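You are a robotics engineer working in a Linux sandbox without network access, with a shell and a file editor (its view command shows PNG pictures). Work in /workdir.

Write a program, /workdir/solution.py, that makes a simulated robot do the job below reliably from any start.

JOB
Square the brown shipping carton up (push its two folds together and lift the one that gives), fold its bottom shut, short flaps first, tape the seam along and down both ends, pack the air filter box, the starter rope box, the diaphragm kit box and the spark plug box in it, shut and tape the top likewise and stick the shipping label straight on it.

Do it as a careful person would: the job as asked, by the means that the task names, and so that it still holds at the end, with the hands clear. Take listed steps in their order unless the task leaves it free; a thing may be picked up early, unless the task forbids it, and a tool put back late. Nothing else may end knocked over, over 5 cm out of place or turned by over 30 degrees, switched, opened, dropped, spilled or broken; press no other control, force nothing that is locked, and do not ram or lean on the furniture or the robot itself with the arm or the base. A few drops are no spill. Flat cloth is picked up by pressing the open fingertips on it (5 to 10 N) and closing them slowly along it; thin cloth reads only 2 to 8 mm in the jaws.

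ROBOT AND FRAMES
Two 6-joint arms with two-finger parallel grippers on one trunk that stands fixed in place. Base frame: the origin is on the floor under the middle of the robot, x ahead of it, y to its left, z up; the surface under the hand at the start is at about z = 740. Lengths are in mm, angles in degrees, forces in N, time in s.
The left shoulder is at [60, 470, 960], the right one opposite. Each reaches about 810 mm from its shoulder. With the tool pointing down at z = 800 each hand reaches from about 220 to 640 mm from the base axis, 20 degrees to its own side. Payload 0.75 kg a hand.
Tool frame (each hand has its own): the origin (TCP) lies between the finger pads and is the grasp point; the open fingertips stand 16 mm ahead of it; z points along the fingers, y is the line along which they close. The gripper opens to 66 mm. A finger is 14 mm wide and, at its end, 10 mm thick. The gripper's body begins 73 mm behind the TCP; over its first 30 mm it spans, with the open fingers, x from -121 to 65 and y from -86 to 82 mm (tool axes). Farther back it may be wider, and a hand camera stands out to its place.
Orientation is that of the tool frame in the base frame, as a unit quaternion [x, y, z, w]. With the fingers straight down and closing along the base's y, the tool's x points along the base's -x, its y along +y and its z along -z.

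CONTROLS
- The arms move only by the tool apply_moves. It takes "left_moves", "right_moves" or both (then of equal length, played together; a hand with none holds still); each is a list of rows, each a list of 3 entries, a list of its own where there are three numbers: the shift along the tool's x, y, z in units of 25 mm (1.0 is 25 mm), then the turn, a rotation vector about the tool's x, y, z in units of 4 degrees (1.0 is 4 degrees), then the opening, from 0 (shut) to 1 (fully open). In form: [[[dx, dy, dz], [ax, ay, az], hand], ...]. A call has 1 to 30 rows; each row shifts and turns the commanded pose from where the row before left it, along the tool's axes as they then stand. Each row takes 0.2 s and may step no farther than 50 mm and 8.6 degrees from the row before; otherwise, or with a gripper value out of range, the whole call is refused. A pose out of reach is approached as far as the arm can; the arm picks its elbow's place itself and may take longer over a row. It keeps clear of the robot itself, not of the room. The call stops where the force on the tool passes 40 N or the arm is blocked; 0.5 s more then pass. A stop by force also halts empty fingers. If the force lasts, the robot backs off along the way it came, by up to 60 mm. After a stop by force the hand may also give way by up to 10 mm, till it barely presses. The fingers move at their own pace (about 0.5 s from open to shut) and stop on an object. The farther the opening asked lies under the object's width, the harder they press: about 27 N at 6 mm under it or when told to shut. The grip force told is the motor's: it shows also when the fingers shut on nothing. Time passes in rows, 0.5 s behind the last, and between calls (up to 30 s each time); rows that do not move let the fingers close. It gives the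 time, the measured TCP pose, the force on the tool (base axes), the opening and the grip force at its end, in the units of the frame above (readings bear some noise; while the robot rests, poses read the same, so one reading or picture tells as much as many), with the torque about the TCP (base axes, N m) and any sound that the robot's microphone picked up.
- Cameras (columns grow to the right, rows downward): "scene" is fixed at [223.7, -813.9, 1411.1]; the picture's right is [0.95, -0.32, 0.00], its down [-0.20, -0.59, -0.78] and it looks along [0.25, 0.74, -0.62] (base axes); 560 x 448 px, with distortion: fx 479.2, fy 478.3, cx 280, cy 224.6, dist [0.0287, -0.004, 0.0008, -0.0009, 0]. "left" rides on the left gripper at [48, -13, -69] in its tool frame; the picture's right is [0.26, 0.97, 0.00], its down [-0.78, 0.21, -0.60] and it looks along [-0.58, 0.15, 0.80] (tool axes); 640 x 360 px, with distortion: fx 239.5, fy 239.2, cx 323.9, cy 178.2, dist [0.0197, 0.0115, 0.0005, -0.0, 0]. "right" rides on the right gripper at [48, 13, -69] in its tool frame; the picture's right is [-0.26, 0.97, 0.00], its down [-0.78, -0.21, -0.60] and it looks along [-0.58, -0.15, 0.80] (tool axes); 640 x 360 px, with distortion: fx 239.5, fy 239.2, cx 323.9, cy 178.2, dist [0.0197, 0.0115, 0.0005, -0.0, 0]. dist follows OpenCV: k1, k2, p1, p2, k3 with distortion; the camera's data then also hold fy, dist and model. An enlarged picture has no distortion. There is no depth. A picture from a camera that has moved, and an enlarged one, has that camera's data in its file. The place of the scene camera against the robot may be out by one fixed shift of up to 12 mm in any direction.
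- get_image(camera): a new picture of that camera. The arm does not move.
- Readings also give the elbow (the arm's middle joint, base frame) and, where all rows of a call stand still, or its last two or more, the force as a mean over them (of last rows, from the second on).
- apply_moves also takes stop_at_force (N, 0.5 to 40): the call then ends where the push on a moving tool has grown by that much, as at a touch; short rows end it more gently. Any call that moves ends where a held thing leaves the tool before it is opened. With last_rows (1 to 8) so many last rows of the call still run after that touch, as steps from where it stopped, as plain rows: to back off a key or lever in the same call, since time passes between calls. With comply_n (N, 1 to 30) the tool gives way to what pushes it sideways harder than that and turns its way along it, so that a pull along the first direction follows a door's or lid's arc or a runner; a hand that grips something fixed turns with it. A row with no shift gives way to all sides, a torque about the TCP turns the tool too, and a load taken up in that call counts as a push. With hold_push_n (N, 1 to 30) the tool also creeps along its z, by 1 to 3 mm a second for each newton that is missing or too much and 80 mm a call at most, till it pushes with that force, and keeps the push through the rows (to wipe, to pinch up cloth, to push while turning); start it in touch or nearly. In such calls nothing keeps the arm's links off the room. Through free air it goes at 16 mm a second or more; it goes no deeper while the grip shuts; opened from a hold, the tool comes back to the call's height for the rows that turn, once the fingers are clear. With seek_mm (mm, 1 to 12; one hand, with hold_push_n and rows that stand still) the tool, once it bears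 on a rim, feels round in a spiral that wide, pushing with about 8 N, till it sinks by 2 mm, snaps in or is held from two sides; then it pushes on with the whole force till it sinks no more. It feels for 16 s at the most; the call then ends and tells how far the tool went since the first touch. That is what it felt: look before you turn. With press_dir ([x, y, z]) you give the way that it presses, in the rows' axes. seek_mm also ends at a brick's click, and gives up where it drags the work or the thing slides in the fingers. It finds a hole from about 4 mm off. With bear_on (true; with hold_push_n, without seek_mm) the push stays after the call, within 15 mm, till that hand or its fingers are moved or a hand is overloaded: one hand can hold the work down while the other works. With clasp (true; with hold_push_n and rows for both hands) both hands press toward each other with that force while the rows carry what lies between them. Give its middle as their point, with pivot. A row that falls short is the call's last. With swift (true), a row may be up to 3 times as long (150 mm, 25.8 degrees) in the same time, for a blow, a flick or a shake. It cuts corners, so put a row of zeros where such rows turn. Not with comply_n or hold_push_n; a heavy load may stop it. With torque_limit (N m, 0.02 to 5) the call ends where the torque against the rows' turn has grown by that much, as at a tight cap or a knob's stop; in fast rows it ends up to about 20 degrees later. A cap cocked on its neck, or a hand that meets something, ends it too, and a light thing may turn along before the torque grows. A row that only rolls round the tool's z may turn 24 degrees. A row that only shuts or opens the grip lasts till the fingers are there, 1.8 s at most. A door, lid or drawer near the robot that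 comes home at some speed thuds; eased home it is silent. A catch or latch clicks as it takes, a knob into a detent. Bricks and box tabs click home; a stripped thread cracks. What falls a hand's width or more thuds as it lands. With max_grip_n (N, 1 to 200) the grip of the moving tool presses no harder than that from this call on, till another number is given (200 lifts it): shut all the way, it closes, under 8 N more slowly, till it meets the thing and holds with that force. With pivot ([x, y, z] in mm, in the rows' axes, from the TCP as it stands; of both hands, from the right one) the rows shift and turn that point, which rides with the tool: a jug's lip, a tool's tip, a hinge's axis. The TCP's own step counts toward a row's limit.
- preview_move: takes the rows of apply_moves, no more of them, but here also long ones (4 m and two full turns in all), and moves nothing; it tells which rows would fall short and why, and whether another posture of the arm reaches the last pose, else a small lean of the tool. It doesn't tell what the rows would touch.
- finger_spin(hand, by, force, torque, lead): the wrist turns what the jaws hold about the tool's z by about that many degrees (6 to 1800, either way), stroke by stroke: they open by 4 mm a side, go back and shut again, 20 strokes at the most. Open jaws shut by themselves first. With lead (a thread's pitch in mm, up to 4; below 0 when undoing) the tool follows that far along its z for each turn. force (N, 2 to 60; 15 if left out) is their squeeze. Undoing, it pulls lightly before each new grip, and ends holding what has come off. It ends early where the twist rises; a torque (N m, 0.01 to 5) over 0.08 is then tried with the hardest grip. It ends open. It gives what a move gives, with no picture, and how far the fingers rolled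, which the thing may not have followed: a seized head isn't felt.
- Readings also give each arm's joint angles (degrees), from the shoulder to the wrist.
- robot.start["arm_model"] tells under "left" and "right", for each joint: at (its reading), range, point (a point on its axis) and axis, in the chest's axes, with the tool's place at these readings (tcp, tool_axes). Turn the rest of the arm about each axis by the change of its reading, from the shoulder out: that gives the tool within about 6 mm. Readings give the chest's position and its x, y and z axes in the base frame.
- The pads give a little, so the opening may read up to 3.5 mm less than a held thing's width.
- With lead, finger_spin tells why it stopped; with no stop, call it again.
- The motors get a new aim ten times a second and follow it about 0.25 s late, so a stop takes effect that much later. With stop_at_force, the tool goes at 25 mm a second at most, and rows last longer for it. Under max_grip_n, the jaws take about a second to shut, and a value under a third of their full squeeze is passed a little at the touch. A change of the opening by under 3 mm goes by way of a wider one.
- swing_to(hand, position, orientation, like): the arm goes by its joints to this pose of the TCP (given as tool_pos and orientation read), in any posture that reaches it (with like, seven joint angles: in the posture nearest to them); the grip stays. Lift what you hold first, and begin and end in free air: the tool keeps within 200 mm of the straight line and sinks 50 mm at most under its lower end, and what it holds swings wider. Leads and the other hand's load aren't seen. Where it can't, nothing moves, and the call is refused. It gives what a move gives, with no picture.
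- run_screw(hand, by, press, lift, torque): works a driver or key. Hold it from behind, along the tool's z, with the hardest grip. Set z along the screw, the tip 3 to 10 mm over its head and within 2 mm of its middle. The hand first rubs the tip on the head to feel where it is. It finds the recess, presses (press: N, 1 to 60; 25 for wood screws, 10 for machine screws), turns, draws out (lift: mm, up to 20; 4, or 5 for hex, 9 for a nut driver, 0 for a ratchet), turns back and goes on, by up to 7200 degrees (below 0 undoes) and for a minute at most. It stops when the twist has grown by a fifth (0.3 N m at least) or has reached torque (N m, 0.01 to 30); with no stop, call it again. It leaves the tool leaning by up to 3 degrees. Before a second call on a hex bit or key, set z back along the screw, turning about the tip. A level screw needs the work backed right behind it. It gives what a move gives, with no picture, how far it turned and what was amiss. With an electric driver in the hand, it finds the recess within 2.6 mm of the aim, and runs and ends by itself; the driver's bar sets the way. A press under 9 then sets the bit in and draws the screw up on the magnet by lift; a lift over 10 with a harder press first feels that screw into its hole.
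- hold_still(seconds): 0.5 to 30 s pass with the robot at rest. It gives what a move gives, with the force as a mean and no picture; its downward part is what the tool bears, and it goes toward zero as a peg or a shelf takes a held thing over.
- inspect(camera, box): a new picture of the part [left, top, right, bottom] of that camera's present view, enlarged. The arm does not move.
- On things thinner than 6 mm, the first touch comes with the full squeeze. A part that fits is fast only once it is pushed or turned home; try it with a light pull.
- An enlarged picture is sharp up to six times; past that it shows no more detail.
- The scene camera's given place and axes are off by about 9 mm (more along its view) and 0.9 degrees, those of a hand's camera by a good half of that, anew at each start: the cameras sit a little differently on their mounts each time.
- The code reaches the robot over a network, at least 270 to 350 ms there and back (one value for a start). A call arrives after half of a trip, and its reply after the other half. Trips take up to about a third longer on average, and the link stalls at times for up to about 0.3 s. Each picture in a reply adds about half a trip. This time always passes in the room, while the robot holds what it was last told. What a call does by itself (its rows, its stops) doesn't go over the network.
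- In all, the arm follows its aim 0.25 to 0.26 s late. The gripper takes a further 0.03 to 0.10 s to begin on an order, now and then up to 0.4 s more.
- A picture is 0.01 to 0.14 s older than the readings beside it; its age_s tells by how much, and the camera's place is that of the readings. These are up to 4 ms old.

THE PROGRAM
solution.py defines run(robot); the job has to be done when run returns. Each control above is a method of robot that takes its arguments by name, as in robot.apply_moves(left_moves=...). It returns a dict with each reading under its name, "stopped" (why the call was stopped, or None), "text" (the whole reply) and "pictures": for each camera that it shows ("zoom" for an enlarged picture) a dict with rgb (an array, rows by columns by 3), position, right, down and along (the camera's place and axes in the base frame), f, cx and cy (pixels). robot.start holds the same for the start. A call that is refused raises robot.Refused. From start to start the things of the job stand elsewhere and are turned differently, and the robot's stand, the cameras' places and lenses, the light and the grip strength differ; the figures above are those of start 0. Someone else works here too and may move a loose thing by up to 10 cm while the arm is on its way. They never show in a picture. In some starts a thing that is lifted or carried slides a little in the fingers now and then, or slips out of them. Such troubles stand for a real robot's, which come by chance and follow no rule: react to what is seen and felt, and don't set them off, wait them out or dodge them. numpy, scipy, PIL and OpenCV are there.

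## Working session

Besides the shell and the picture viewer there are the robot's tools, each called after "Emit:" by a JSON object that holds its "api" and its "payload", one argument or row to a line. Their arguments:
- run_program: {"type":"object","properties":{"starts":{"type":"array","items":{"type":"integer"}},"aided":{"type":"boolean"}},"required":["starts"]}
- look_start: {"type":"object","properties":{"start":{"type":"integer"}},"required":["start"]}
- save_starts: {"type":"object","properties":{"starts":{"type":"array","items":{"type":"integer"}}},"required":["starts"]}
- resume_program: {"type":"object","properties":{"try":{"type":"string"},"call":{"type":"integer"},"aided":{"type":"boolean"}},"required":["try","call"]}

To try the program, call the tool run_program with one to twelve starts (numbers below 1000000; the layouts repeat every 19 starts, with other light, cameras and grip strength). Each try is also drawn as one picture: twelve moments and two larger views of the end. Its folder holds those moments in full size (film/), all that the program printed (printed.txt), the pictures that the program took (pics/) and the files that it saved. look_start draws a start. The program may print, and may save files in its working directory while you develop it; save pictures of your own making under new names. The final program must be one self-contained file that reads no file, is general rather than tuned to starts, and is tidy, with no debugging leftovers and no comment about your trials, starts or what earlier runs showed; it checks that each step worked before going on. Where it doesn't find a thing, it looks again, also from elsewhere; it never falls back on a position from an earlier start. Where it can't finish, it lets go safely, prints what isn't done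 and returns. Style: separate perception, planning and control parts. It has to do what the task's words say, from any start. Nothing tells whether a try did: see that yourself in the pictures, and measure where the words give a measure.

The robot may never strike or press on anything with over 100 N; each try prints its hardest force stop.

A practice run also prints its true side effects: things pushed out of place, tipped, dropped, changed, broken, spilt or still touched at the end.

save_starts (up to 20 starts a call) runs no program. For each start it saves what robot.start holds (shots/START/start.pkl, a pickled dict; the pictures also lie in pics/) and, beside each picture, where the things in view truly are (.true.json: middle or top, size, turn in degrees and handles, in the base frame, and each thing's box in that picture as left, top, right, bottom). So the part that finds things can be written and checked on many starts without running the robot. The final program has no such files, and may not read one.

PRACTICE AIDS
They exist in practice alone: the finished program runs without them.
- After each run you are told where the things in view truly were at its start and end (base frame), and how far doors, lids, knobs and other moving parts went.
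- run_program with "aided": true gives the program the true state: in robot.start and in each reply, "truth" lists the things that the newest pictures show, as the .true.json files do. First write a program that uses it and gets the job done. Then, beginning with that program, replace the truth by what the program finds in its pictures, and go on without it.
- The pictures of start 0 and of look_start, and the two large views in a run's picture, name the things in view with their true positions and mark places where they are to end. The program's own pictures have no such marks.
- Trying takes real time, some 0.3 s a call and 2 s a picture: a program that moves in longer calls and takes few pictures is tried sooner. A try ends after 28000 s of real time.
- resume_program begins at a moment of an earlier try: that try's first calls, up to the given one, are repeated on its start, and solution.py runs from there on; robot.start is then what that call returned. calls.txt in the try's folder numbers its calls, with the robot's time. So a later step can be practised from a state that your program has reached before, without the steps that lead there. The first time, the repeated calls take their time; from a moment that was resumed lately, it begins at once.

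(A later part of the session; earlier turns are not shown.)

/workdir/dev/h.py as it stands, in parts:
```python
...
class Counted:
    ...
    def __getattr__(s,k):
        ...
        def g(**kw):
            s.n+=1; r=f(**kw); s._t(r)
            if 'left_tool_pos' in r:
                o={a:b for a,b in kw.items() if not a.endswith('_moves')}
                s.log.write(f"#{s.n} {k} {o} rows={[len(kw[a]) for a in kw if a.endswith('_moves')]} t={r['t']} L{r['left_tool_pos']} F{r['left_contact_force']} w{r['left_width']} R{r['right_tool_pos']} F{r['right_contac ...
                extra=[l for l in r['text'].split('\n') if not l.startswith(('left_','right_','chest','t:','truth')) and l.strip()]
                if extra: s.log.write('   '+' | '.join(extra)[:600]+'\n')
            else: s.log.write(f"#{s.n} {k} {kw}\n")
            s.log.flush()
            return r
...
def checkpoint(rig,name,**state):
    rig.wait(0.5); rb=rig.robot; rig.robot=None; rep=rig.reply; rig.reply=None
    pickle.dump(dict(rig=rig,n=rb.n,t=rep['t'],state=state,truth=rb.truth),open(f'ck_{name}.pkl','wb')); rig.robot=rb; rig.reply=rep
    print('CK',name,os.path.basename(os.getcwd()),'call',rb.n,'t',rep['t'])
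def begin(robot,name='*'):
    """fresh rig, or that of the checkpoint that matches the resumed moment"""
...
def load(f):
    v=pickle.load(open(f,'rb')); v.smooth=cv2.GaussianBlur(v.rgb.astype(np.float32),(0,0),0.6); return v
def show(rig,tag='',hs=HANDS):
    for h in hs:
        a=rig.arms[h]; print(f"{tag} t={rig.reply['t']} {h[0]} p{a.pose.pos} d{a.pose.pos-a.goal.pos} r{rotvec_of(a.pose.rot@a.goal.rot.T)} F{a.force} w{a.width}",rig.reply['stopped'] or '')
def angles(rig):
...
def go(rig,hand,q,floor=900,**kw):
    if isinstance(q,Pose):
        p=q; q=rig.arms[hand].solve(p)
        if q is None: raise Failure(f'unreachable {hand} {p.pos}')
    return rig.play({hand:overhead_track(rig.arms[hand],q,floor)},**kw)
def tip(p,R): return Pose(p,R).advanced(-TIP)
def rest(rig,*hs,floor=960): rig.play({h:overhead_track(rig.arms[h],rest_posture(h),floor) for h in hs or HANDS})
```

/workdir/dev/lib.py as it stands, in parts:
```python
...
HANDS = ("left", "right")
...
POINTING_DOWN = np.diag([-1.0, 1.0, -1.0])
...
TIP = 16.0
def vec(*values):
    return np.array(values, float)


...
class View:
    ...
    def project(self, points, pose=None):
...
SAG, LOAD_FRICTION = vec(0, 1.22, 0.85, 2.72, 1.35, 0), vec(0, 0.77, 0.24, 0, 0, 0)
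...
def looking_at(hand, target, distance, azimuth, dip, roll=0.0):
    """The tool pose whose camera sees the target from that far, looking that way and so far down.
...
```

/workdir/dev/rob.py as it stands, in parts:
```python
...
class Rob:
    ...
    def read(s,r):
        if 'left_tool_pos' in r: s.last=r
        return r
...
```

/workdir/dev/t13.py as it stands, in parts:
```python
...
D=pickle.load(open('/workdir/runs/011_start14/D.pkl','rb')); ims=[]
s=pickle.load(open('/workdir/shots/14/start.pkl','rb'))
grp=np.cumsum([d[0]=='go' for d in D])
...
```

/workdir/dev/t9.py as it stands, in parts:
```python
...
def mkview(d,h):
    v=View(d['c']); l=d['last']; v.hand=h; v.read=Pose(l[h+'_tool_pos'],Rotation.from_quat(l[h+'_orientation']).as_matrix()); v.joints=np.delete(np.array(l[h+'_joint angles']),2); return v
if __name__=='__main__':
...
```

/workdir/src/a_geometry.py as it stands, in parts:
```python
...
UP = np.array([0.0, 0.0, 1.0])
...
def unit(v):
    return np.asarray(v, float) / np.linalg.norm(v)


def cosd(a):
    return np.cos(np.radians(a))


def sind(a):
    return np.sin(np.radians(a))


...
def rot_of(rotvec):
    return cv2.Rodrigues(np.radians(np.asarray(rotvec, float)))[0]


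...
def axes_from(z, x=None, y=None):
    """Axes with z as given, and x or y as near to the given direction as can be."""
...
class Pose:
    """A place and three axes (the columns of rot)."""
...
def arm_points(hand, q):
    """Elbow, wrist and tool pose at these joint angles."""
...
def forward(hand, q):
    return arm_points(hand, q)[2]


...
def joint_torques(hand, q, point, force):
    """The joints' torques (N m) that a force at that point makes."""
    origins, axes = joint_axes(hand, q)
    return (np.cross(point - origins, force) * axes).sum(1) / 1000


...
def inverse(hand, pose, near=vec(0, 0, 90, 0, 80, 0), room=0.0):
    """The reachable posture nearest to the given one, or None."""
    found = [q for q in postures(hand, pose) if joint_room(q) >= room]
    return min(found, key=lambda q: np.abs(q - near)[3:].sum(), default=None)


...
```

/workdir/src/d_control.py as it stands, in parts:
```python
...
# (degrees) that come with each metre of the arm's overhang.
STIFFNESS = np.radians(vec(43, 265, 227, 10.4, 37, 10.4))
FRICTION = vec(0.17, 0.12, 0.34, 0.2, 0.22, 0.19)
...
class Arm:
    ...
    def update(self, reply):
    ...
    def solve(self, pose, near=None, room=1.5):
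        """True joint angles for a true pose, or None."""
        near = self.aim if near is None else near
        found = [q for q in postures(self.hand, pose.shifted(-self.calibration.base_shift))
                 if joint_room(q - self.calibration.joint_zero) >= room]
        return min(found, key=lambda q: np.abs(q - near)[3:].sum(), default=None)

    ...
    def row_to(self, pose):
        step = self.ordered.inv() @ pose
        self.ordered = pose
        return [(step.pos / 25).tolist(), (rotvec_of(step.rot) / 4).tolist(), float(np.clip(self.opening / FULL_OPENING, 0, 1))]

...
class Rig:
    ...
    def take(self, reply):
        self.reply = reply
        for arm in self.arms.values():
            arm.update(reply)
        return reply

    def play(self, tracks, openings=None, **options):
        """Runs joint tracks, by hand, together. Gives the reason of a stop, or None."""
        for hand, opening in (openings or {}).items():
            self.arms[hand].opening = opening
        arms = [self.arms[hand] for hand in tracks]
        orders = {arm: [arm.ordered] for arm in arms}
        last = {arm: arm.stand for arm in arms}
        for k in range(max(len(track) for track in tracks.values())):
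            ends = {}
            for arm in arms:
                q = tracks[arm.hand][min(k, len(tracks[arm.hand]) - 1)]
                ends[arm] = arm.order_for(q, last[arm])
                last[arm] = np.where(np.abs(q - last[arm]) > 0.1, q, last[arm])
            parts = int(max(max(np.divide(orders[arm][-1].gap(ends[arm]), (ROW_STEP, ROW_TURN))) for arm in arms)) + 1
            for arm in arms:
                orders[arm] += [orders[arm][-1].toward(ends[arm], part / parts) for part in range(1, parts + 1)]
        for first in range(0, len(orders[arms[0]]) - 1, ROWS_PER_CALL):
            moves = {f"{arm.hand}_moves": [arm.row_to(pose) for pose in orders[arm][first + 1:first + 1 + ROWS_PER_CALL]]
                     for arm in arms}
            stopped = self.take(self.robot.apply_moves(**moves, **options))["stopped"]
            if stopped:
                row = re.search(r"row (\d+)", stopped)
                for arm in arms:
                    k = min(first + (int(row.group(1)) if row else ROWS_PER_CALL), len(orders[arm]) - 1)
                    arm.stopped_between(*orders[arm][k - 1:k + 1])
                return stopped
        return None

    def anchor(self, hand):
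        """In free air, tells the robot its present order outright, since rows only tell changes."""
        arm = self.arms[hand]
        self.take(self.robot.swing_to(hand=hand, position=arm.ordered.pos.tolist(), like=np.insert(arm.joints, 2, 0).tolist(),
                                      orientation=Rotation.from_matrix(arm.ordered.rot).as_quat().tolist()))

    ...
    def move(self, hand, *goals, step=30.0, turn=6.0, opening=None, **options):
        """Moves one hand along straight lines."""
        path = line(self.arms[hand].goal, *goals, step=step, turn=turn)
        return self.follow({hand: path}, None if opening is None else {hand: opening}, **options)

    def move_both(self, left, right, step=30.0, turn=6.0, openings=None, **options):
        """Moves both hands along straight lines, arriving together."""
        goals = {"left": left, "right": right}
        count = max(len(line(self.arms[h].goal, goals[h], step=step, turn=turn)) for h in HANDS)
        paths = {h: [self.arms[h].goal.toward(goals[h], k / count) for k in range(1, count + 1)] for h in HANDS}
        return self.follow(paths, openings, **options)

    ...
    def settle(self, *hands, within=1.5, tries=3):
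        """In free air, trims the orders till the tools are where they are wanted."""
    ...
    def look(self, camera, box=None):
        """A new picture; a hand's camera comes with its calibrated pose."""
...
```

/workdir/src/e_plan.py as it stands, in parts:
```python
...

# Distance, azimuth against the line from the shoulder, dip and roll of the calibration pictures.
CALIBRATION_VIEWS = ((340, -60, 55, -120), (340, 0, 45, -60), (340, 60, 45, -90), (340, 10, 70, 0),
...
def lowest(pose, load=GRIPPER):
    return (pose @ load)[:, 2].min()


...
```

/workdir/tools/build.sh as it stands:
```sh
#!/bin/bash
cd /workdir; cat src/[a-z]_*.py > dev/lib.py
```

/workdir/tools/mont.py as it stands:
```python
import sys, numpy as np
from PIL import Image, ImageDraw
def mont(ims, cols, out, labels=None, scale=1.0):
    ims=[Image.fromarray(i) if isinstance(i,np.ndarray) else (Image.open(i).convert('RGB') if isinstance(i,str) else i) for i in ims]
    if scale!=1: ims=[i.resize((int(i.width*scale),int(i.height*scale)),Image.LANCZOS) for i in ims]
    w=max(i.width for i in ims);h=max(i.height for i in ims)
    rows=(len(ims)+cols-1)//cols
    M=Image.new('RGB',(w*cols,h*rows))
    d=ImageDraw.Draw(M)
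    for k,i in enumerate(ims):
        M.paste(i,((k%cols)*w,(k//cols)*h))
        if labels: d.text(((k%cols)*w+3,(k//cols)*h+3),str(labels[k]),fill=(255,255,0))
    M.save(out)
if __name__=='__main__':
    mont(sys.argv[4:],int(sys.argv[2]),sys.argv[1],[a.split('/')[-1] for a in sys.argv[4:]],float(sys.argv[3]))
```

```bash
cd /workdir; python3 - <<'EOF'
s=open('src/d_control.py').read()
s=s.replace("STIFFNESS = np.radians(vec(43, 265, 227, 10.4, 37, 10.4))","STIFFNESS = vec(1.3, 4.6, 4.8, 0.65, 1.5, 0.15)")
s=s.replace("last = {arm: arm.stand for arm in arms}","last = {arm: arm.stand if arm.push is None else arm.aim for arm in arms}")
s=s.replace('''            stopped = self.take(self.robot.apply_moves(**moves, **options))["stopped"]
''','''            reply = self.take(self.robot.apply_moves(**moves, **options))
            stopped = reply["stopped"] or next((f"{key}: {reply[key]}" for key in reply if "out of reach" in key), None)
''')
open('src/d_control.py','w').write(s)
s=open('dev/h.py').read()
s=s.replace("if not l.startswith(('left_','right_','chest','t:','truth')) and l.strip()","if not l.startswith(('left_','right_','chest','t:','truth')) and l.strip() and 'joints allow' not in l")
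s=s.replace("""                if extra: s.log""","""                if any('out of reach' in l for l in extra): print('SHORT',s.n,[l for l in extra if 'out of reach' in l][0][-110:])
                if extra: s.log""")
open('dev/h.py','w').write(s)
EOF
tools/build.sh
cat > solution.py <<'EOF'
import sys; sys.path.insert(0,'/workdir/dev')
from h import *
import re,copy
def probe(rig,hand,poses):
    a=copy.copy(rig.arms[hand]); rows=[a.row_to(p) for p in poses]
    t=rig.robot.preview_move(**{hand+'_moves':rows})['text']; m=re.search(r'row (\d+): ([^;]*);',t)
    return (poses[int(m.group(1))-1].pos.round().tolist(),m.group(2)[-14:]) if m else None
def run(robot):
    rig,st=begin(robot,'cal'); F=st['flat']
    for h in HANDS: rig.anchor(h)
    o=open('probe.txt','w')
    for y in (-400,-250,-100,0,100):
        for z in (757,800,850,950):
            R=POINTING_DOWN
            print(y,z,probe(rig,'right',[Pose((340,min(y,0),z),R)]+[Pose((x,y,z),R) for x in range(290,20,-10)]),file=o)
    def P(x,z,lean,s):  # fingertip at carton (x,0,z), leaning outward on side s (+1 right)
        R=axes_from((-s*sind(lean),0,-cosd(lean)),x=(s,0,0))
        return F@tip((x,0,z),R)
    go(rig,'left',P(-130,60,42,-1),850); go(rig,'right',P(285,60,10,1),850); rig.settle(*HANDS); show(rig,'above')
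    rig.move_both(P(-122,6,42,-1),P(273,4,10,1),step=15); rig.settle(*HANDS); show(rig,'down')
    rig.look('scene'); print(angles(rig))
    rig.move_both(P(-113,6,42,-1),P(265,4,10,1),step=5); show(rig,'near'); print(angles(rig))
    def squeeze(th,f):
        d=F.rot@unit((220+150*cosd(th),0,150*sind(th))); rig.left.push=(vec(0,0,TIP),f*d*(1,1,0)); rig.right.push=(vec(0,0,TIP),-f*d*(1,1,0))
    squeeze(0,6); rig.play({h:[rig.arms[h].aim]*2 for h in HANDS}); show(rig,'push'); print(angles(rig))
    rig.look('right'); rig.look('left'); rig.look('scene')
    for th in (5,10,20,30,45):
        rig.move('right',P(110+150*cosd(th)+4,2+150*sind(th),10+th*.5,1),step=6); show(rig,f'th{th}',['right']); print(angles(rig))
    rig.look('right'); rig.look('left'); rig.look('scene')
    checkpoint(rig,'half',flat=F)
EOF
```

```text
(no output)
```

Emit:
{"api": "resume_program", "payload": {
  "try": "008_start14",
  "call": 39,
  "aided": true
}}

```text
start 14: the program ran to its end; ended at 136 s after 44 calls; force stops 0; side effects: parcel right is still touched; parcel back is still touched; parcel left is still touched; picture: runs/015_start14/film.png
truly, at the start (base frame, mm): brown shipping carton middle [405.0, 55.0, 742.0], turned -90.0 degrees; air filter box middle [289.0, 320.0, 757.0], turned -90.0 degrees; brown shipping carton inside top [360.0, 55.0, 818.0], turned -90.0 degrees; starter rope box middle [523.0, 217.0, 755.0], turned -177.0 degrees; diaphragm kit box middle [615.0, 103.0, 751.0], turned -94.0 degrees; spark plug box middle [427.0, 308.0, 753.0], turned 22.0 degrees; shipping label middle [605.0, -170.0, 815.0], turned -90.0 degrees; brown shipping carton back bottom flap middle [316.0, -95.0, 751.0], turned to 0.0 degrees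 (shut 90.0, open 0.0); brown shipping carton back wall middle [405.0, -95.0, 751.0], turned to 178.0 degrees (shut 90.0, open 0.0); brown shipping carton back top flap middle [494.0, -95.0, 751.0], turned to 0.0 degrees (shut 90.0, open 0.0); brown shipping carton front bottom flap middle [316.0, 55.0, 742.0], turned to 0.0 degrees (shut 90.0, open 0.0); brown shipping carton left bottom flap middle [320.0, 90.0, 748.0], turned to 0.0 degrees (shut 90.0, open 0.0); brown shipping carton left wall middle [405.0, 90.0, 748.0], turned to 2.0 degrees (shut 90.0, open 0.0); brown shipping carton front top flap middle [494.0, 55.0, 742.0], turned to 0.0 degrees (shut 90.0, open 0.0); brown shipping carton left top flap middle [490.0, 90.0, 748.0], turned to 0.0 degrees (shut 90.0, open 0.0); red tape gun middle [449.0, -346.0, 769.0], turned 10.0 degrees
truly, at the end (base frame, mm): brown shipping carton middle [416.0, 68.0, 774.0], turned -89.0 degrees; air filter box middle [289.0, 320.0, 757.0], turned -90.0 degrees; brown shipping carton inside top [371.0, 89.0, 847.0], turned -89.0 degrees; starter rope box middle [523.0, 217.0, 755.0], turned -177.0 degrees; diaphragm kit box middle [615.0, 103.0, 751.0], turned -94.0 degrees; spark plug box middle [427.0, 308.0, 753.0], turned 22.0 degrees; shipping label middle [605.0, -170.0, 815.0], turned -90.0 degrees; brown shipping carton left wall middle [415.0, 103.0, 770.0], turned to 2.1 degrees (shut 90.0, open 0.0); brown shipping carton right wall middle [420.0, -109.0, 830.0], turned to 2.0 degrees (shut 90.0, open 0.0); brown shipping carton left bottom flap middle [330.0, 101.0, 769.0], turned to 0.0 degrees (shut 90.0, open 0.0); brown shipping carton left top flap middle [500.0, 105.0, 770.0], turned to 0.0 degrees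 (shut 90.0, open 0.0); brown shipping carton right bottom flap middle [335.0, -111.0, 830.0], turned to -0.0 degrees (shut 90.0, open 0.0); brown shipping carton back wall middle [419.0, -73.0, 826.0], turned to 178.0 degrees (shut 90.0, open 0.0); brown shipping carton right top flap middle [505.0, -106.0, 830.0], turned to -0.0 degrees (shut 90.0, open 0.0); brown shipping carton front bottom flap middle [327.0, 65.0, 774.0], turned to 0.0 degrees (shut 90.0, open 0.0); brown shipping carton front top flap middle [505.0, 70.0, 774.0], turned to 0.0 degrees (shut 90.0, open 0.0)
truly, parts that move: brown shipping carton back bottom flap turns from 90 (shut) to 0 (open) degrees: 0 at the start, 0 to 0 on the way, 0 at the end; brown shipping carton back wall turns from 90 (shut) to 0 (open) degrees: 178 at the start, 178 to 178 on the way, 178 at the end; brown shipping carton back top flap turns from 90 (shut) to 0 (open) degrees: 0 at the start, 0 to 0 on the way, 0 at the end; brown shipping carton front bottom flap turns from 90 (shut) to 0 (open) degrees: 0 at the start, 0 to 0 on the way, 0 at the end; brown shipping carton left bottom flap turns from 90 (shut) to 0 (open) degrees: 0 at the start, 0 to 0 on the way, 0 at the end; brown shipping carton left wall turns from 90 (shut) to 0 (open) degrees: 2 at the start, 2 to 2.1 on the way, 2.1 at the end; brown shipping carton front top flap turns from 90 (shut) to 0 (open) degrees: 0 at the start, 0 to 0 on the way, 0 at the end; brown shipping carton left top flap turns from 90 (shut) to 0 (open) degrees: 0 at the start, 0 to 0 on the way, 0 at the end
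resumed 008_start14/ck_cal.pkl
above t=117.1 l p[405.2 192.2 812.5] d[ 0.2 -1.   0.6] r[-0.1 -0.4 -0.1] F[-3.8  1.6  2.8] w66.0 
above t=117.1 r p[ 402.4 -235.1  815.3] d[ 1.1  0.1 -0.5] r[ 0.1 -0.   0.1] F[-2.6 -2.1 -0.5] w65.9 
down t=119.8 l p[405.1 185.5 756.9] d[ 0.2  0.3 -1. ] r[-0.  -0.2  0.2] F[ 1.  -1.   0.8] w66.0 
down t=119.8 r p[ 401.7 -223.3  759.1] d[ 0.4 -0.1 -0.6] r[ 0.1  0.  -0.1] F[-2.4 -2.3  2.8] w65.9 
rW=2 lW=2 bW=178 B[l0 r-0 b0] T[l0 b0] c[405, 55, 742] y-90 t0
near t=121.5 l p[405.  175.6 758.2] d[ 0.2 -0.6  0.3] r[-0.1  0.   0.1] F[-3.6  1.4  2.4] w66.0 
near t=121.5 r p[ 401.3 -216.8  758.4] d[-0.1 -1.5 -1.4] r[-0.1 -0.1 -0.1] F[-3.9 -1.6  1.7] w65.9 
rW=2 lW=2 bW=178 B[l0 r-0 b0] T[l0 b0] c[405, 56, 742] y-90 t0
push t=122.7 l p[405.9 174.6 758.9] d[ 1.  -1.7  1. ] r[-0.4 -0.7 -0.2] F[-2.4  7.5  3.3] w66.0 
push t=122.7 r p[ 401.5 -215.1  759. ] d[ 0.   0.1 -0.8] r[-0.   0.2  0.1] F[-2.2 -8.6  3.1] w65.9 
rW=2 lW=2 bW=178 B[l0 r-0 f0 b0] T[l0] c[407, 56, 742] y-90 t0
th5 t=125.4 r p[ 402.6 -215.4  769.9] d[ 1.1 -1.  -0.8] r[-0.2  0.1  0.3] F[ 5.3 -4.2 -4.2] w65.9 
rW=2 lW=2 bW=178 B[l0 r-0 f0 b0] T[l0] c[407, 56, 744] y-90 t1
th10 t=126.8 r p[ 402.9 -215.3  782.2] d[ 1.5 -2.  -1.3] r[-0.1 -0.   0.3] F[ 4.8 -5.  -3.9] w65.9 
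rW=2 lW=2 bW=178 B[l0 r-0 f0 b0] T[l0] c[408, 56, 748] y-90 t3
th20 t=128.6 r p[ 404.8 -213.1  807.6] d[ 3.3 -5.3 -0.8] r[-0.4 -0.3  0.3] F[ 4.5 -6.6 -2. ] w65.9 
rW=2 lW=2 bW=178 B[l0 r-0 f0] T[l0 f0] c[408, 57, 756] y-90 t7
th30 t=130.4 r p[ 406.5 -208.8  830.3] d[  4.9 -10.7  -1.2] r[-0.3 -0.3  0.3] F[  4.3 -10.    0.1] w65.9 
rW=2 lW=2 bW=178 B[l0 r-0 f0 b0] T[l0 f0] c[409, 59, 763] y-90 t11
th45 t=132.7 r p[ 415.8 -196.7  864. ] d[ 14.  -20.6   2.4] r[-0.5 -1.8  0.3] F[ -1.  -19.    3.7] w65.9 
rW=2 lW=2 bW=178 B[l0 r-0 f0 b0] T[l0 f0] c[415, 67, 773] y-89 t17
CK half 015_start14 call 83 t 135.4
```

```bash
cd /workdir; d=$(ls -d runs/* | tail -1); cat $d/probe.txt; python3 tools/mont.py v/a.png 3 0.8 $(ls $d/pics/*.png | tail -6)
```

```text
-400 757 ([230.0, -400.0, 757.0], "e robot's body")
-400 800 ([190.0, -400.0, 800.0], "e robot's body")
-400 850 ([180.0, -400.0, 850.0], "e robot's body")
-400 950 ([120.0, -400.0, 950.0], "e robot's body")
-250 757 ([230.0, -250.0, 757.0], "e robot's body")
-250 800 ([180.0, -250.0, 800.0], "e robot's body")
-250 850 ([180.0, -250.0, 850.0], "e robot's body")
-250 950 None
-100 757 ([230.0, -100.0, 757.0], "e robot's body")
-100 800 ([180.0, -100.0, 800.0], "e robot's body")
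-100 850 ([180.0, -100.0, 850.0], "e robot's body")
-100 950 None
0 757 ([230.0, 0.0, 757.0], "e robot's body")
0 800 ([180.0, 0.0, 800.0], "e robot's body")
0 850 ([180.0, 0.0, 850.0], "e robot's body")
0 950 None
100 757 ([290.0, 100.0, 757.0], ' the shoulder)')
100 800 ([290.0, 100.0, 800.0], ' the shoulder)')
100 850 ([290.0, 100.0, 850.0], ' the shoulder)')
100 950 ([290.0, 100.0, 950.0], 'm is stretched')
```

View /workdir/v/a.png

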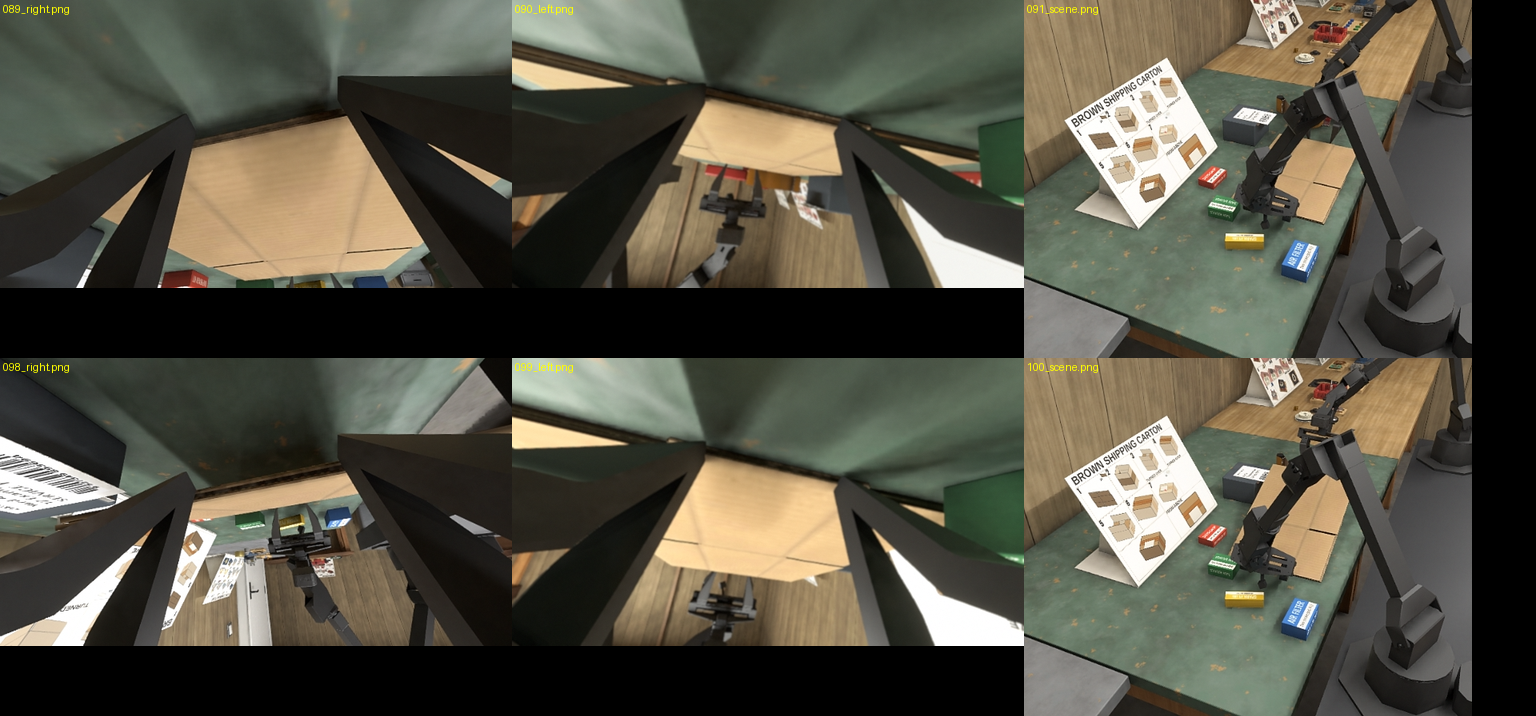

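```bash
cd /workdir; cat > solution.py <<'EOF'
import sys; sys.path.insert(0,'/workdir/dev')
from h import *
def zoom(rig,hand,v,p,half=53):
    c=v.project(p); c=np.clip(c,(half,half*9/16),(640-half,360-half*9/16)); return rig.look(hand,[c[0]-half,c[1]-half*9/16,c[0]+half,c[1]+half*9/16])
def run(robot):
    rig,st=begin(robot,'cal'); F=st['flat']
    for h in HANDS: rig.anchor(h)
    for h,p,az,dip,d in (('right',(260,-50,8),25,25,170),('right',(75,-127,6),15,30,200),('left',(-110,-50,4),-35,25,170)):
        p=F@p; go(rig,h,looking_at(h,p,d,az,dip,180),790); v=rig.look(h); zoom(rig,h,v,p); rest(rig,h,floor=850)
    def P(x,z,lean,s):  # fingertip at carton (x,0,z), leaning outward on side s (+1 right)
        R=axes_from((-s*sind(lean),0,-cosd(lean)),x=(s,0,0))
        return F@tip((x,0,z),R)
    go(rig,'left',P(-130,60,30,-1),850); go(rig,'right',P(285,60,30,1),850); rig.settle(*HANDS)
    rig.move_both(P(-122,5,30,-1),P(273,5,30,1),step=15); rig.settle(*HANDS)
    rig.look('scene')
    rig.move_both(P(-113,4,30,-1),P(265,5,30,1),step=5); show(rig,'near'); print(angles(rig))
    checkpoint(rig,'near',flat=F)
    def squeeze(th,f):
        d=F.rot@unit((220+150*cosd(th),0,150*sind(th))); rig.left.push=(vec(0,0,TIP),f*d*(1,1,0)); rig.right.push=(vec(0,0,TIP),-f*d*(1,1,0))
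    for f in (8,14,20,26,31):
        squeeze(0,f); rig.play({h:[rig.arms[h].aim]*2 for h in HANDS}); show(rig,f'push{f}'); print(angles(rig))
        if rig.robot.truth['back wall']['now']<170: break
    rig.look('scene')
EOF
```

```text
(no output)
```

Emit:
{"api": "resume_program", "payload": {
  "try": "008_start14",
  "call": 39,
  "aided": true
}}

```text
start 14: the program crashed; ended at 100 s after 2 calls; force stops 0; side effects: none; picture: runs/016_start14/film.png
truly, at the start (base frame, mm): brown shipping carton middle [405.0, 55.0, 742.0], turned -90.0 degrees; air filter box middle [289.0, 320.0, 757.0], turned -90.0 degrees; brown shipping carton inside top [360.0, 55.0, 818.0], turned -90.0 degrees; starter rope box middle [523.0, 217.0, 755.0], turned -177.0 degrees; diaphragm kit box middle [615.0, 103.0, 751.0], turned -94.0 degrees; spark plug box middle [427.0, 308.0, 753.0], turned 22.0 degrees; shipping label middle [605.0, -170.0, 815.0], turned -90.0 degrees; brown shipping carton back bottom flap middle [316.0, -95.0, 751.0], turned to 0.0 degrees (shut 90.0, open 0.0); brown shipping carton back wall middle [405.0, -95.0, 751.0], turned to 178.0 degrees (shut 90.0, open 0.0); brown shipping carton back top flap middle [494.0, -95.0, 751.0], turned to 0.0 degrees (shut 90.0, open 0.0); brown shipping carton front bottom flap middle [316.0, 55.0, 742.0], turned to 0.0 degrees (shut 90.0, open 0.0); brown shipping carton left bottom flap middle [320.0, 90.0, 748.0], turned to 0.0 degrees (shut 90.0, open 0.0); brown shipping carton left wall middle [405.0, 90.0, 748.0], turned to 2.0 degrees (shut 90.0, open 0.0); brown shipping carton front top flap middle [494.0, 55.0, 742.0], turned to 0.0 degrees (shut 90.0, open 0.0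); brown shipping carton left top flap middle [490.0, 90.0, 748.0], turned to 0.0 degrees (shut 90.0, open 0.0); red tape gun middle [449.0, -346.0, 769.0], turned 10.0 degrees
truly, at the end (base frame, mm): brown shipping carton middle [405.0, 55.0, 742.0], turned -90.0 degrees; air filter box middle [289.0, 320.0, 757.0], turned -90.0 degrees; brown shipping carton inside top [360.0, 55.0, 818.0], turned -90.0 degrees; starter rope box middle [523.0, 217.0, 755.0], turned -177.0 degrees; diaphragm kit box middle [615.0, 103.0, 751.0], turned -94.0 degrees; spark plug box middle [427.0, 308.0, 753.0], turned 22.0 degrees; shipping label middle [605.0, -170.0, 815.0], turned -90.0 degrees; red tape gun middle [449.0, -346.0, 769.0], turned 10.0 degrees
truly, parts that move: brown shipping carton back bottom flap turns from 90 (shut) to 0 (open) degrees: 0 at the start, 0 to 0 on the way, 0 at the end; brown shipping carton back wall turns from 90 (shut) to 0 (open) degrees: 178 at the start, 178 to 178 on the way, 178 at the end; brown shipping carton back top flap turns from 90 (shut) to 0 (open) degrees: 0 at the start, 0 to 0 on the way, 0 at the end; brown shipping carton front bottom flap turns from 90 (shut) to 0 (open) degrees: 0 at the start, 0 to 0 on the way, 0 at the end; brown shipping carton left bottom flap turns from 90 (shut) to 0 (open) degrees: 0 at the start, 0 to 0 on the way, 0 at the end; brown shipping carton left wall turns from 90 (shut) to 0 (open) degrees: 2 at the start, 2 to 2 on the way, 2 at the end; brown shipping carton front top flap turns from 90 (shut) to 0 (open) degrees: 0 at the start, 0 to 0 on the way, 0 at the end; brown shipping carton left top flap turns from 90 (shut) to 0 (open) degrees: 0 at the start, 0 to 0 on the way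, 0 at the end
resumed 008_start14/ck_cal.pkl
Traceback (most recent call last):
  File "solution.py", line 9, in run
    p=F@p; go(rig,h,looking_at(h,p,d,az,dip,180),790); v=rig.look(h); zoom(rig,h,v,p); rest(rig,h,floor=850)
           ~~^^^^^^^^^^^^^^^^^^^^^^^^^^^^^^^^^^^^^^^^
  File "/workdir/dev/h.py", line 64, in go
    if q is None: raise Failure(f'unreachable {hand} {p.pos}')
                  ^^^^^^^^^^^^^^^^^^^^^^^^^^^^^^^^^^^^^^^^^^^^
lib.Failure: unreachable right [ 283.  -238.8  785. ]
```

```bash
cd /workdir; d=$(ls -d runs/* | tail -1); python3 tools/mont.py v/a.png 2 1 $(ls $d/pics/*.png | tail -8|head -6)
```

```text
ls: cannot access 'runs/016_start14/pics/*.png': No such file or directory
Traceback (most recent call last):
  File "/workdir/tools/mont.py", line 15, in <module>
    mont(sys.argv[4:],int(sys.argv[2]),sys.argv[1],[a.split('/')[-1] for a in sys.argv[4:]],float(sys.argv[3]))
    ~~~~^^^^^^^^^^^^^^^^^^^^^^^^^^^^^^^^^^^^^^^^^^^^^^^^^^^^^^^^^^^^^^^^^^^^^^^^^^^^^^^^^^^^^^^^^^^^^^^^^^^^^^^
  File "/workdir/tools/mont.py", line 6, in mont
    w=max(i.width for i in ims);h=max(i.height for i in ims)
ValueError: max() iterable argument is empty
```

View /workdir/v/a.png

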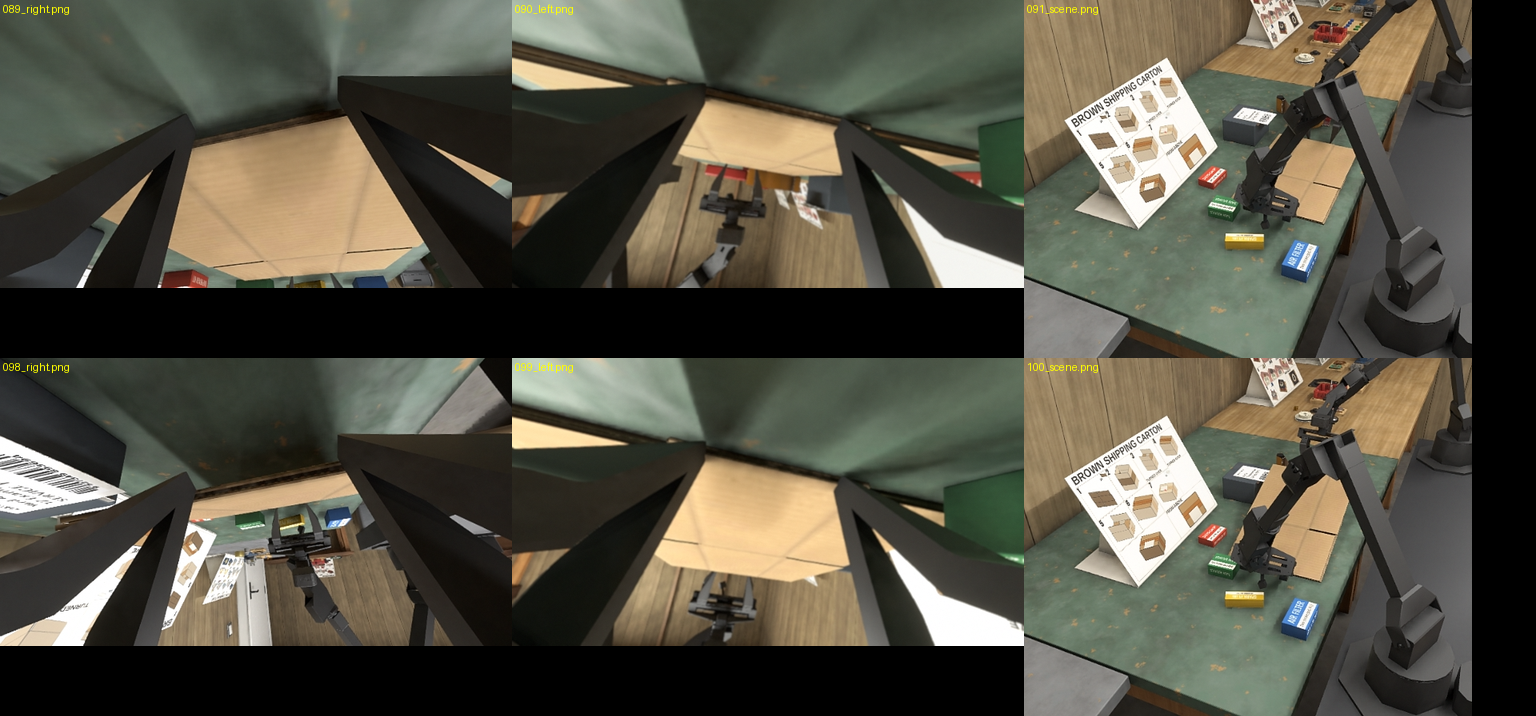

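```bash
cd /workdir; cat > dev/dry.py <<'EOF'
"""kinematic dry run: python3 dry.py RUNDIR CKNAME"""
import sys,os,runpy,collections
from h import *
import h
class Mock:
    class Refused(Exception): pass
    def __init__(s,rig,t,truth):
        s.cmd={k:rig.arms[k].ordered for k in HANDS}; s.q={k:rig.arms[k].joints for k in HANDS}; s.w={k:rig.arms[k].width for k in HANDS}; s.t=t
        s.pic=pickle.load(open('/workdir/shots/14/start.pkl','rb'))['pictures']; s.truth=list(truth.values()); s.start=s.reply()
        for k in HANDS: s.start[k+'_tool_pos']=rig.arms[k].read.pos.tolist()
    def reply(s):
        r=dict(t=round(s.t,1),stopped=None,text='',truth=s.truth)
        for k in HANDS:
            q=inverse(k,s.cmd[k],s.q[k],-1); assert q is not None,(k,s.cmd[k].pos); s.q[k]=q
            elbow,wrist,tool=arm_points(k,q)
            q=q-SAG*sum(joint_torques(k,q,p,w*UP)*(np.arange(6)<c) for p,w,c in((elbow,.8,2),(wrist,1,3),(tool.pos,.7,6))); p=forward(k,q)
            r.update({k+'_tool_pos':p.pos.round(1).tolist(),k+'_orientation':Rotation.from_matrix(p.rot).as_quat(),k+'_joint angles':np.insert(q,2,0),k+'_contact_force':[0,0,0],k+'_moment':[0,0,0],k+'_width':s.w[k]})
        return r
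    def apply_moves(s,**kw):
        for k in HANDS:
            for d,a,g in kw.get(k+'_moves',[]): s.cmd[k]=s.cmd[k]@Pose(np.array(d)*25,rot_of(np.array(a)*4)); s.w[k]=g*66; s.reply()
        s.t+=.8+.2*max(len(kw.get(k+'_moves',[])) for k in HANDS); return s.reply()
    def swing_to(s,**kw): return s.reply()
    def hold_still(s,seconds): s.t+=seconds; return s.reply()
    def preview_move(s,**kw): return dict(text='')
    def get_image(s,camera): return dict(pictures={camera:s.pic[camera]},truth=s.truth)
    def inspect(s,camera,box): return s.get_image(camera)
run,name=sys.argv[1:3]; d=pickle.load(open(f'/workdir/runs/{run}/ck_{name}.pkl','rb'))
w='/tmp/dry/000_'+run.split('_')[1]; os.makedirs(w,exist_ok=True); os.chdir(w); h.DRY=True
m=Mock(d['rig'],d['t'],d['truth']); runpy.run_path('/workdir/solution.py')['run'](m); print('dry ok, t',round(m.t-d['t']),'call',d['n'])
EOF
cat >> src/e_plan.py <<'EOF'


def viewpoint(arm, target, distance, azimuth, dip, floor):
    """The posture nearest to the wished one from which the camera sees the target, or None."""
    best, least = None, np.inf
    for turn, tilt, roll in itertools.product((0, -15, 15, -30, 30), (0, 12, 24), range(-150, 181, 30)):
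        pose = looking_at(arm.hand, target, distance, azimuth + turn, min(dip + tilt, 89), roll)
        q = arm.solve(pose, vec(0, 0, 90, 0, 80, 0), room=5)
        if q is not None and lowest(pose) > floor and abs(q[3]) < 125:
            cost = abs(turn) + tilt + 0.05 * np.abs(q - arm.aim).sum() + max(0, 20 - abs(q[4]))
            best, least = (q, cost) if cost < least else (best, least)
    return best
EOF
sed -i 's/^import re$/import itertools\nimport re/' src/a_geometry.py; tools/build.sh
sed -i 's/go(rig,h,looking_at(h,p,d,az,dip,180),790)/go(rig,h,viewpoint(rig.arms[h],p,d,az,dip,785),790)/; s/(260,-50,8),25,25,170/(260,-20,8),70,25,190/' solution.py
cd dev; python3 dry.py 008_start14 cal | tail -3
```

```text
push31 t=145.9 r p[ 370.2 -160.9  770.6] d[-31.2  59.6  11.7] r[3.5 1.1 4.8] F[0. 0. 0.] w65.9 
rW=2 lW=2 bW=178 B[l0 r-0 f0 b0] T[l0 r-0 f0 b0] c[405, 55, 742] y-90 t0
dry ok, t 46 call 39
```

Emit:
{"api": "resume_program", "payload": {
  "try": "008_start14",
  "call": 39,
  "aided": true
}}

```text
start 14: the program ran to its end; ended at 149 s after 30 calls; force stops 0; side effects: parcel right is still touched; parcel back is still touched; parcel left is still touched; picture: runs/017_start14/film.png
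truly, at the start (base frame, mm): brown shipping carton middle [405.0, 55.0, 742.0], turned -90.0 degrees; air filter box middle [289.0, 320.0, 757.0], turned -90.0 degrees; brown shipping carton inside top [360.0, 55.0, 818.0], turned -90.0 degrees; starter rope box middle [523.0, 217.0, 755.0], turned -177.0 degrees; diaphragm kit box middle [615.0, 103.0, 751.0], turned -94.0 degrees; spark plug box middle [427.0, 308.0, 753.0], turned 22.0 degrees; shipping label middle [605.0, -170.0, 815.0], turned -90.0 degrees; brown shipping carton back bottom flap middle [316.0, -95.0, 751.0], turned to 0.0 degrees (shut 90.0, open 0.0); brown shipping carton back wall middle [405.0, -95.0, 751.0], turned to 178.0 degrees (shut 90.0, open 0.0); brown shipping carton back top flap middle [494.0, -95.0, 751.0], turned to 0.0 degrees (shut 90.0, open 0.0); brown shipping carton front bottom flap middle [316.0, 55.0, 742.0], turned to 0.0 degrees (shut 90.0, open 0.0); brown shipping carton left bottom flap middle [320.0, 90.0, 748.0], turned to 0.0 degrees (shut 90.0, open 0.0); brown shipping carton left wall middle [405.0, 90.0, 748.0], turned to 2.0 degrees (shut 90.0, open 0.0); brown shipping carton front top flap middle [494.0, 55.0, 742.0], turned to 0.0 degrees (shut 90.0, open 0.0); brown shipping carton left top flap middle [490.0, 90.0, 748.0], turned to 0.0 degrees (shut 90.0, open 0.0); red tape gun middle [449.0, -346.0, 769.0], turned 10.0 degrees
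truly, at the end (base frame, mm): brown shipping carton middle [408.0, 55.0, 742.0], turned -90.0 degrees; air filter box middle [289.0, 320.0, 757.0], turned -90.0 degrees; brown shipping carton inside top [363.0, 54.0, 818.0], turned -90.0 degrees; starter rope box middle [523.0, 217.0, 755.0], turned -177.0 degrees; diaphragm kit box middle [615.0, 103.0, 751.0], turned -94.0 degrees; spark plug box middle [427.0, 308.0, 753.0], turned 22.0 degrees; shipping label middle [605.0, -170.0, 815.0], turned -90.0 degrees; brown shipping carton left wall middle [407.0, 90.0, 749.0], turned to 2.5 degrees (shut 90.0, open 0.0); brown shipping carton right wall middle [408.0, -131.0, 745.0], turned to 2.5 degrees (shut 90.0, open 0.0); brown shipping carton left bottom flap middle [323.0, 90.0, 749.0], turned to 0.0 degrees (shut 90.0, open 0.0); brown shipping carton left top flap middle [492.0, 90.0, 749.0], turned to 0.0 degrees (shut 90.0, open 0.0); brown shipping carton right bottom flap middle [323.0, -131.0, 745.0], turned to -0.0 degrees (shut 90.0, open 0.0); brown shipping carton back wall middle [408.0, -95.0, 752.0], turned to 177.5 degrees (shut 90.0, open 0.0); brown shipping carton right top flap middle [493.0, -130.0, 745.0], turned to -0.0 degrees (shut 90.0, open 0.0); red tape gun middle [449.0, -346.0, 769.0], turned 10.0 degrees; brown shipping carton front bottom flap middle [319.0, 54.0, 742.0], turned to 0.1 degrees (shut 90.0, open 0.0)
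truly, parts that move: brown shipping carton back bottom flap turns from 90 (shut) to 0 (open) degrees: 0 at the start, 0 to 0 on the way, 0 at the end; brown shipping carton back wall turns from 90 (shut) to 0 (open) degrees: 178 at the start, 177.5 to 178 on the way, 177.5 at the end; brown shipping carton back top flap turns from 90 (shut) to 0 (open) degrees: 0 at the start, 0 to 0 on the way, 0 at the end; brown shipping carton front bottom flap turns from 90 (shut) to 0 (open) degrees: 0 at the start, 0 to 0.1 on the way, 0.1 at the end; brown shipping carton left bottom flap turns from 90 (shut) to 0 (open) degrees: 0 at the start, 0 to 0 on the way, 0 at the end; brown shipping carton left wall turns from 90 (shut) to 0 (open) degrees: 2 at the start, 2 to 2.5 on the way, 2.5 at the end; brown shipping carton front top flap turns from 90 (shut) to 0 (open) degrees: 0 at the start, 0 to 0 on the way, 0 at the end; brown shipping carton left top flap turns from 90 (shut) to 0 (open) degrees: 0 at the start, 0 to 0 on the way, 0 at the end
resumed 008_start14/ck_cal.pkl
SHORT 46  as far as the arm can: row 16 (row 16: the arm would meet the robot's body; short by 32.0 mm and 3.0 degrees)
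near t=141.4 l p[404.9 174.9 757.5] d[ 0.1  1.3 -0.3] r[0.1 0.1 0.2] F[-5.7  3.6  3.8] w66.0 
near t=141.4 r p[ 401.9 -222.4  757.6] d[ 0.5 -1.9 -1.3] r[ 0.  -0.  -0.1] F[-2.4 -2.   2.5] w65.9 
lW=2 bW=178 B[l0 r-0 f0] T[l0 f0 b0] c[406, 54, 742] y-90 t0
CK near 017_start14 call 63 t 142.7
push8 t=143.9 l p[405.8 172.7 758.6] d[ 1.  -0.9  0.8] r[ 0.1 -0.3 -0.4] F[-3.8  9.9  5.2] w66.0 
push8 t=143.9 r p[ 402.1 -221.7  757.4] d[ 0.7 -1.3 -1.5] r[-0.1 -0.1 -0. ] F[ -4.5 -10.8   1.2] w65.9 
lW=2 bW=178 B[l0 r-0 f0 b0] T[l0 f0] c[407, 54, 742] y-90 t0
push14 t=145.1 l p[406.  170.7 759.6] d[ 1.1 -2.9  1.7] r[-0.4 -0.2 -0.1] F[-2.3 13.8  5.5] w66.0 
push14 t=145.1 r p[ 402.4 -221.3  757.6] d[ 1.  -0.9 -1.3] r[-0.1 -0.1 -0. ] F[ -3.1 -15.6   1.6] w65.9 
lW=2 bW=178 B[l0 r-0 f0 b0] T[l0 f0] c[407, 54, 742] y-90 t0
push20 t=146.3 l p[406.3 169.8 760.2] d[ 1.5 -3.8  2.3] r[-0.6  0.1  0.2] F[-4.3 21.7  6.6] w66.0 
push20 t=146.3 r p[ 404.  -220.6  758.7] d[ 2.6 -0.2 -0.2] r[ 0.3 -0.4  0.2] F[ -0.9 -21.5   1.5] w65.9 
lW=2 bW=178 B[l0 r-0 f0 b0] T[l0 f0] c[407, 54, 742] y-90 t0
push26 t=147.5 l p[406.6 167.4 761.4] d[ 1.7 -6.2  3.6] r[-1.1  0.2  0.6] F[-2.2 25.6  8.2] w66.0 
push26 t=147.5 r p[ 404.  -220.3  758.7] d[ 2.6  0.1 -0.2] r[ 0.3 -0.4  0.2] F[ -0.6 -27.7   1.9] w65.9 
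lW=2 bW=178 B[l0 r-0 f0 b0] T[l0 f0] c[407, 54, 742] y-90 t0
push31 t=148.9 l p[406.7 165.9 762.6] d[-0. -0. -0.] r[-0.  0. -0.] F[-0.4  1.5  3.9] w66.0 stopped in row 2 (right hand): the arm was blocked (hand on something outside); the commanded pose is now the measured one
push31 t=148.9 r p[ 403.3 -221.5  758.2] d[0. 0. 0.] r[ 0. -0.  0.] F[-1.9 -1.6  0.1] w65.9 stopped in row 2 (right hand): the arm was blocked (hand on something outside); the commanded pose is now the measured one
lW=2 bW=178 B[l0 r-0 f0 b0] T[l0 f0] c[407, 55, 742] y-90 t0
```

```bash
cd /workdir; d=$(ls -d runs/* | tail -1); python3 tools/mont.py v/a.png 2 1 $(ls $d/pics/*.png | tail -8|head -6)
```

```text
(no output)
```

View /workdir/v/a.png

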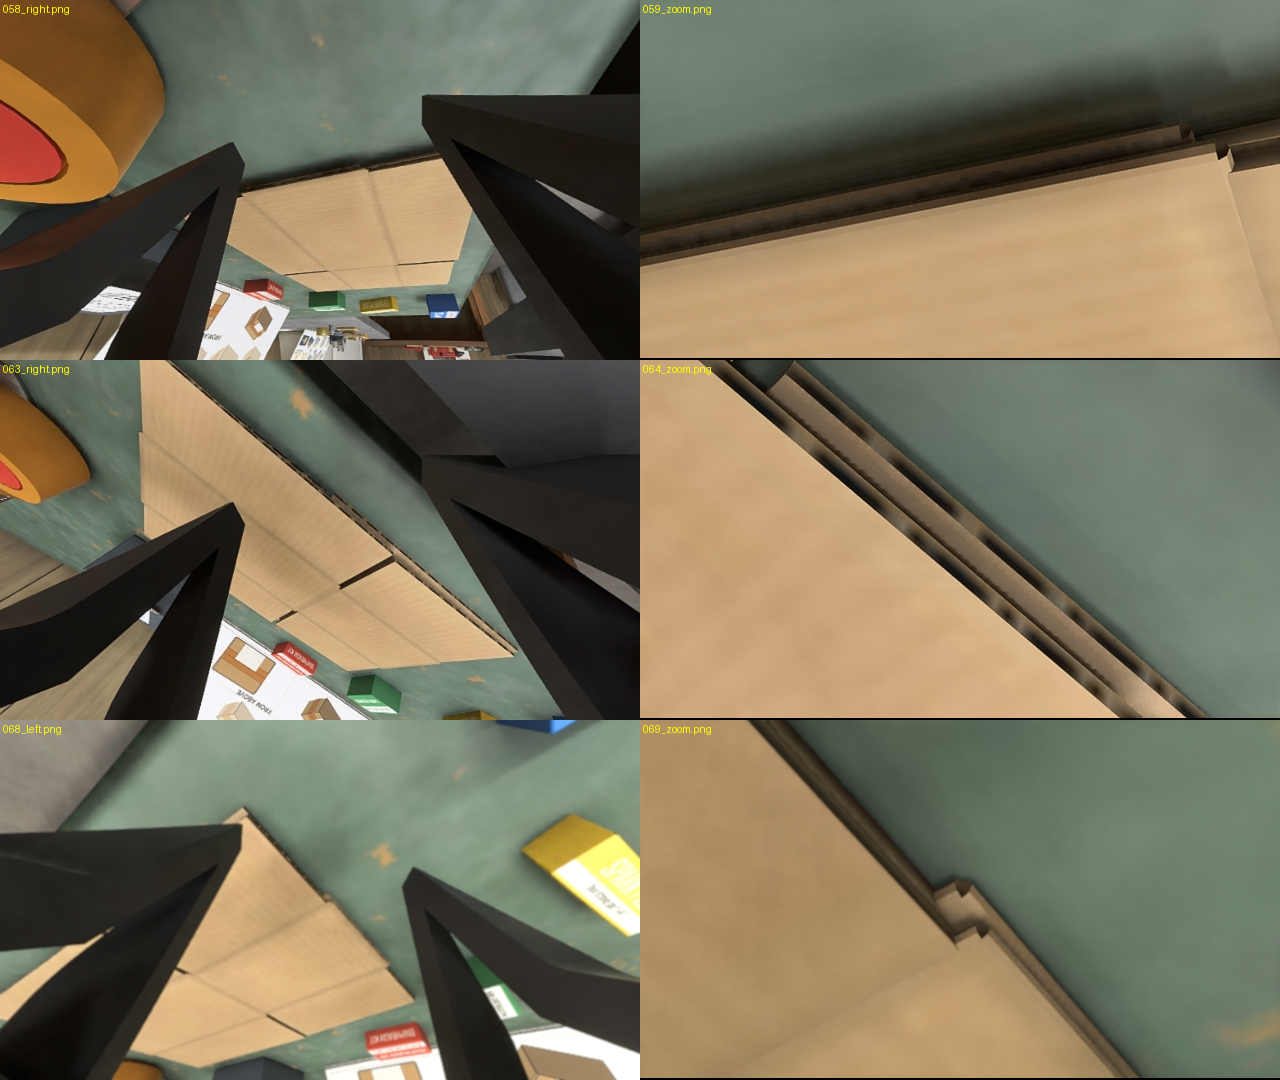

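```bash
cd /workdir; cat > solution.py <<'EOF'
import sys; sys.path.insert(0,'/workdir/dev')
from h import *
def run(robot):
    rig,st=begin(robot,'near'); F=st['flat']
    def P(x,z,lean,s):  # fingertip at carton (x,0,z), leaning outward on side s (+1 right)
        R=axes_from((-s*sind(lean),0,-cosd(lean)),x=(s,0,0))
        return F@tip((x,0,z),R)
    def squeeze(th,f):
        d=F.rot@unit((220+150*cosd(th),0,150*sind(th))); rig.left.push=(vec(0,0,TIP),f*d*(1,1,0)); rig.right.push=(vec(0,0,TIP),-f*d)
    rig.look('scene')
    for f in (10,22):
        squeeze(0,f); rig.play({h:[rig.arms[h].aim]*2 for h in HANDS}); show(rig,f'push{f}',['right']); print(angles(rig))
    for th in (4,8,12,16):
        squeeze(th,22); rig.move('right',P(110+150*cosd(th)+5,2+150*sind(th),30,1),step=6); show(rig,f'th{th}',['right']); print(angles(rig),rig.robot.truth['back wall']['now'])
    rig.look('right'); rig.look('left'); rig.look('scene')
EOF
```

```text
(no output)
```

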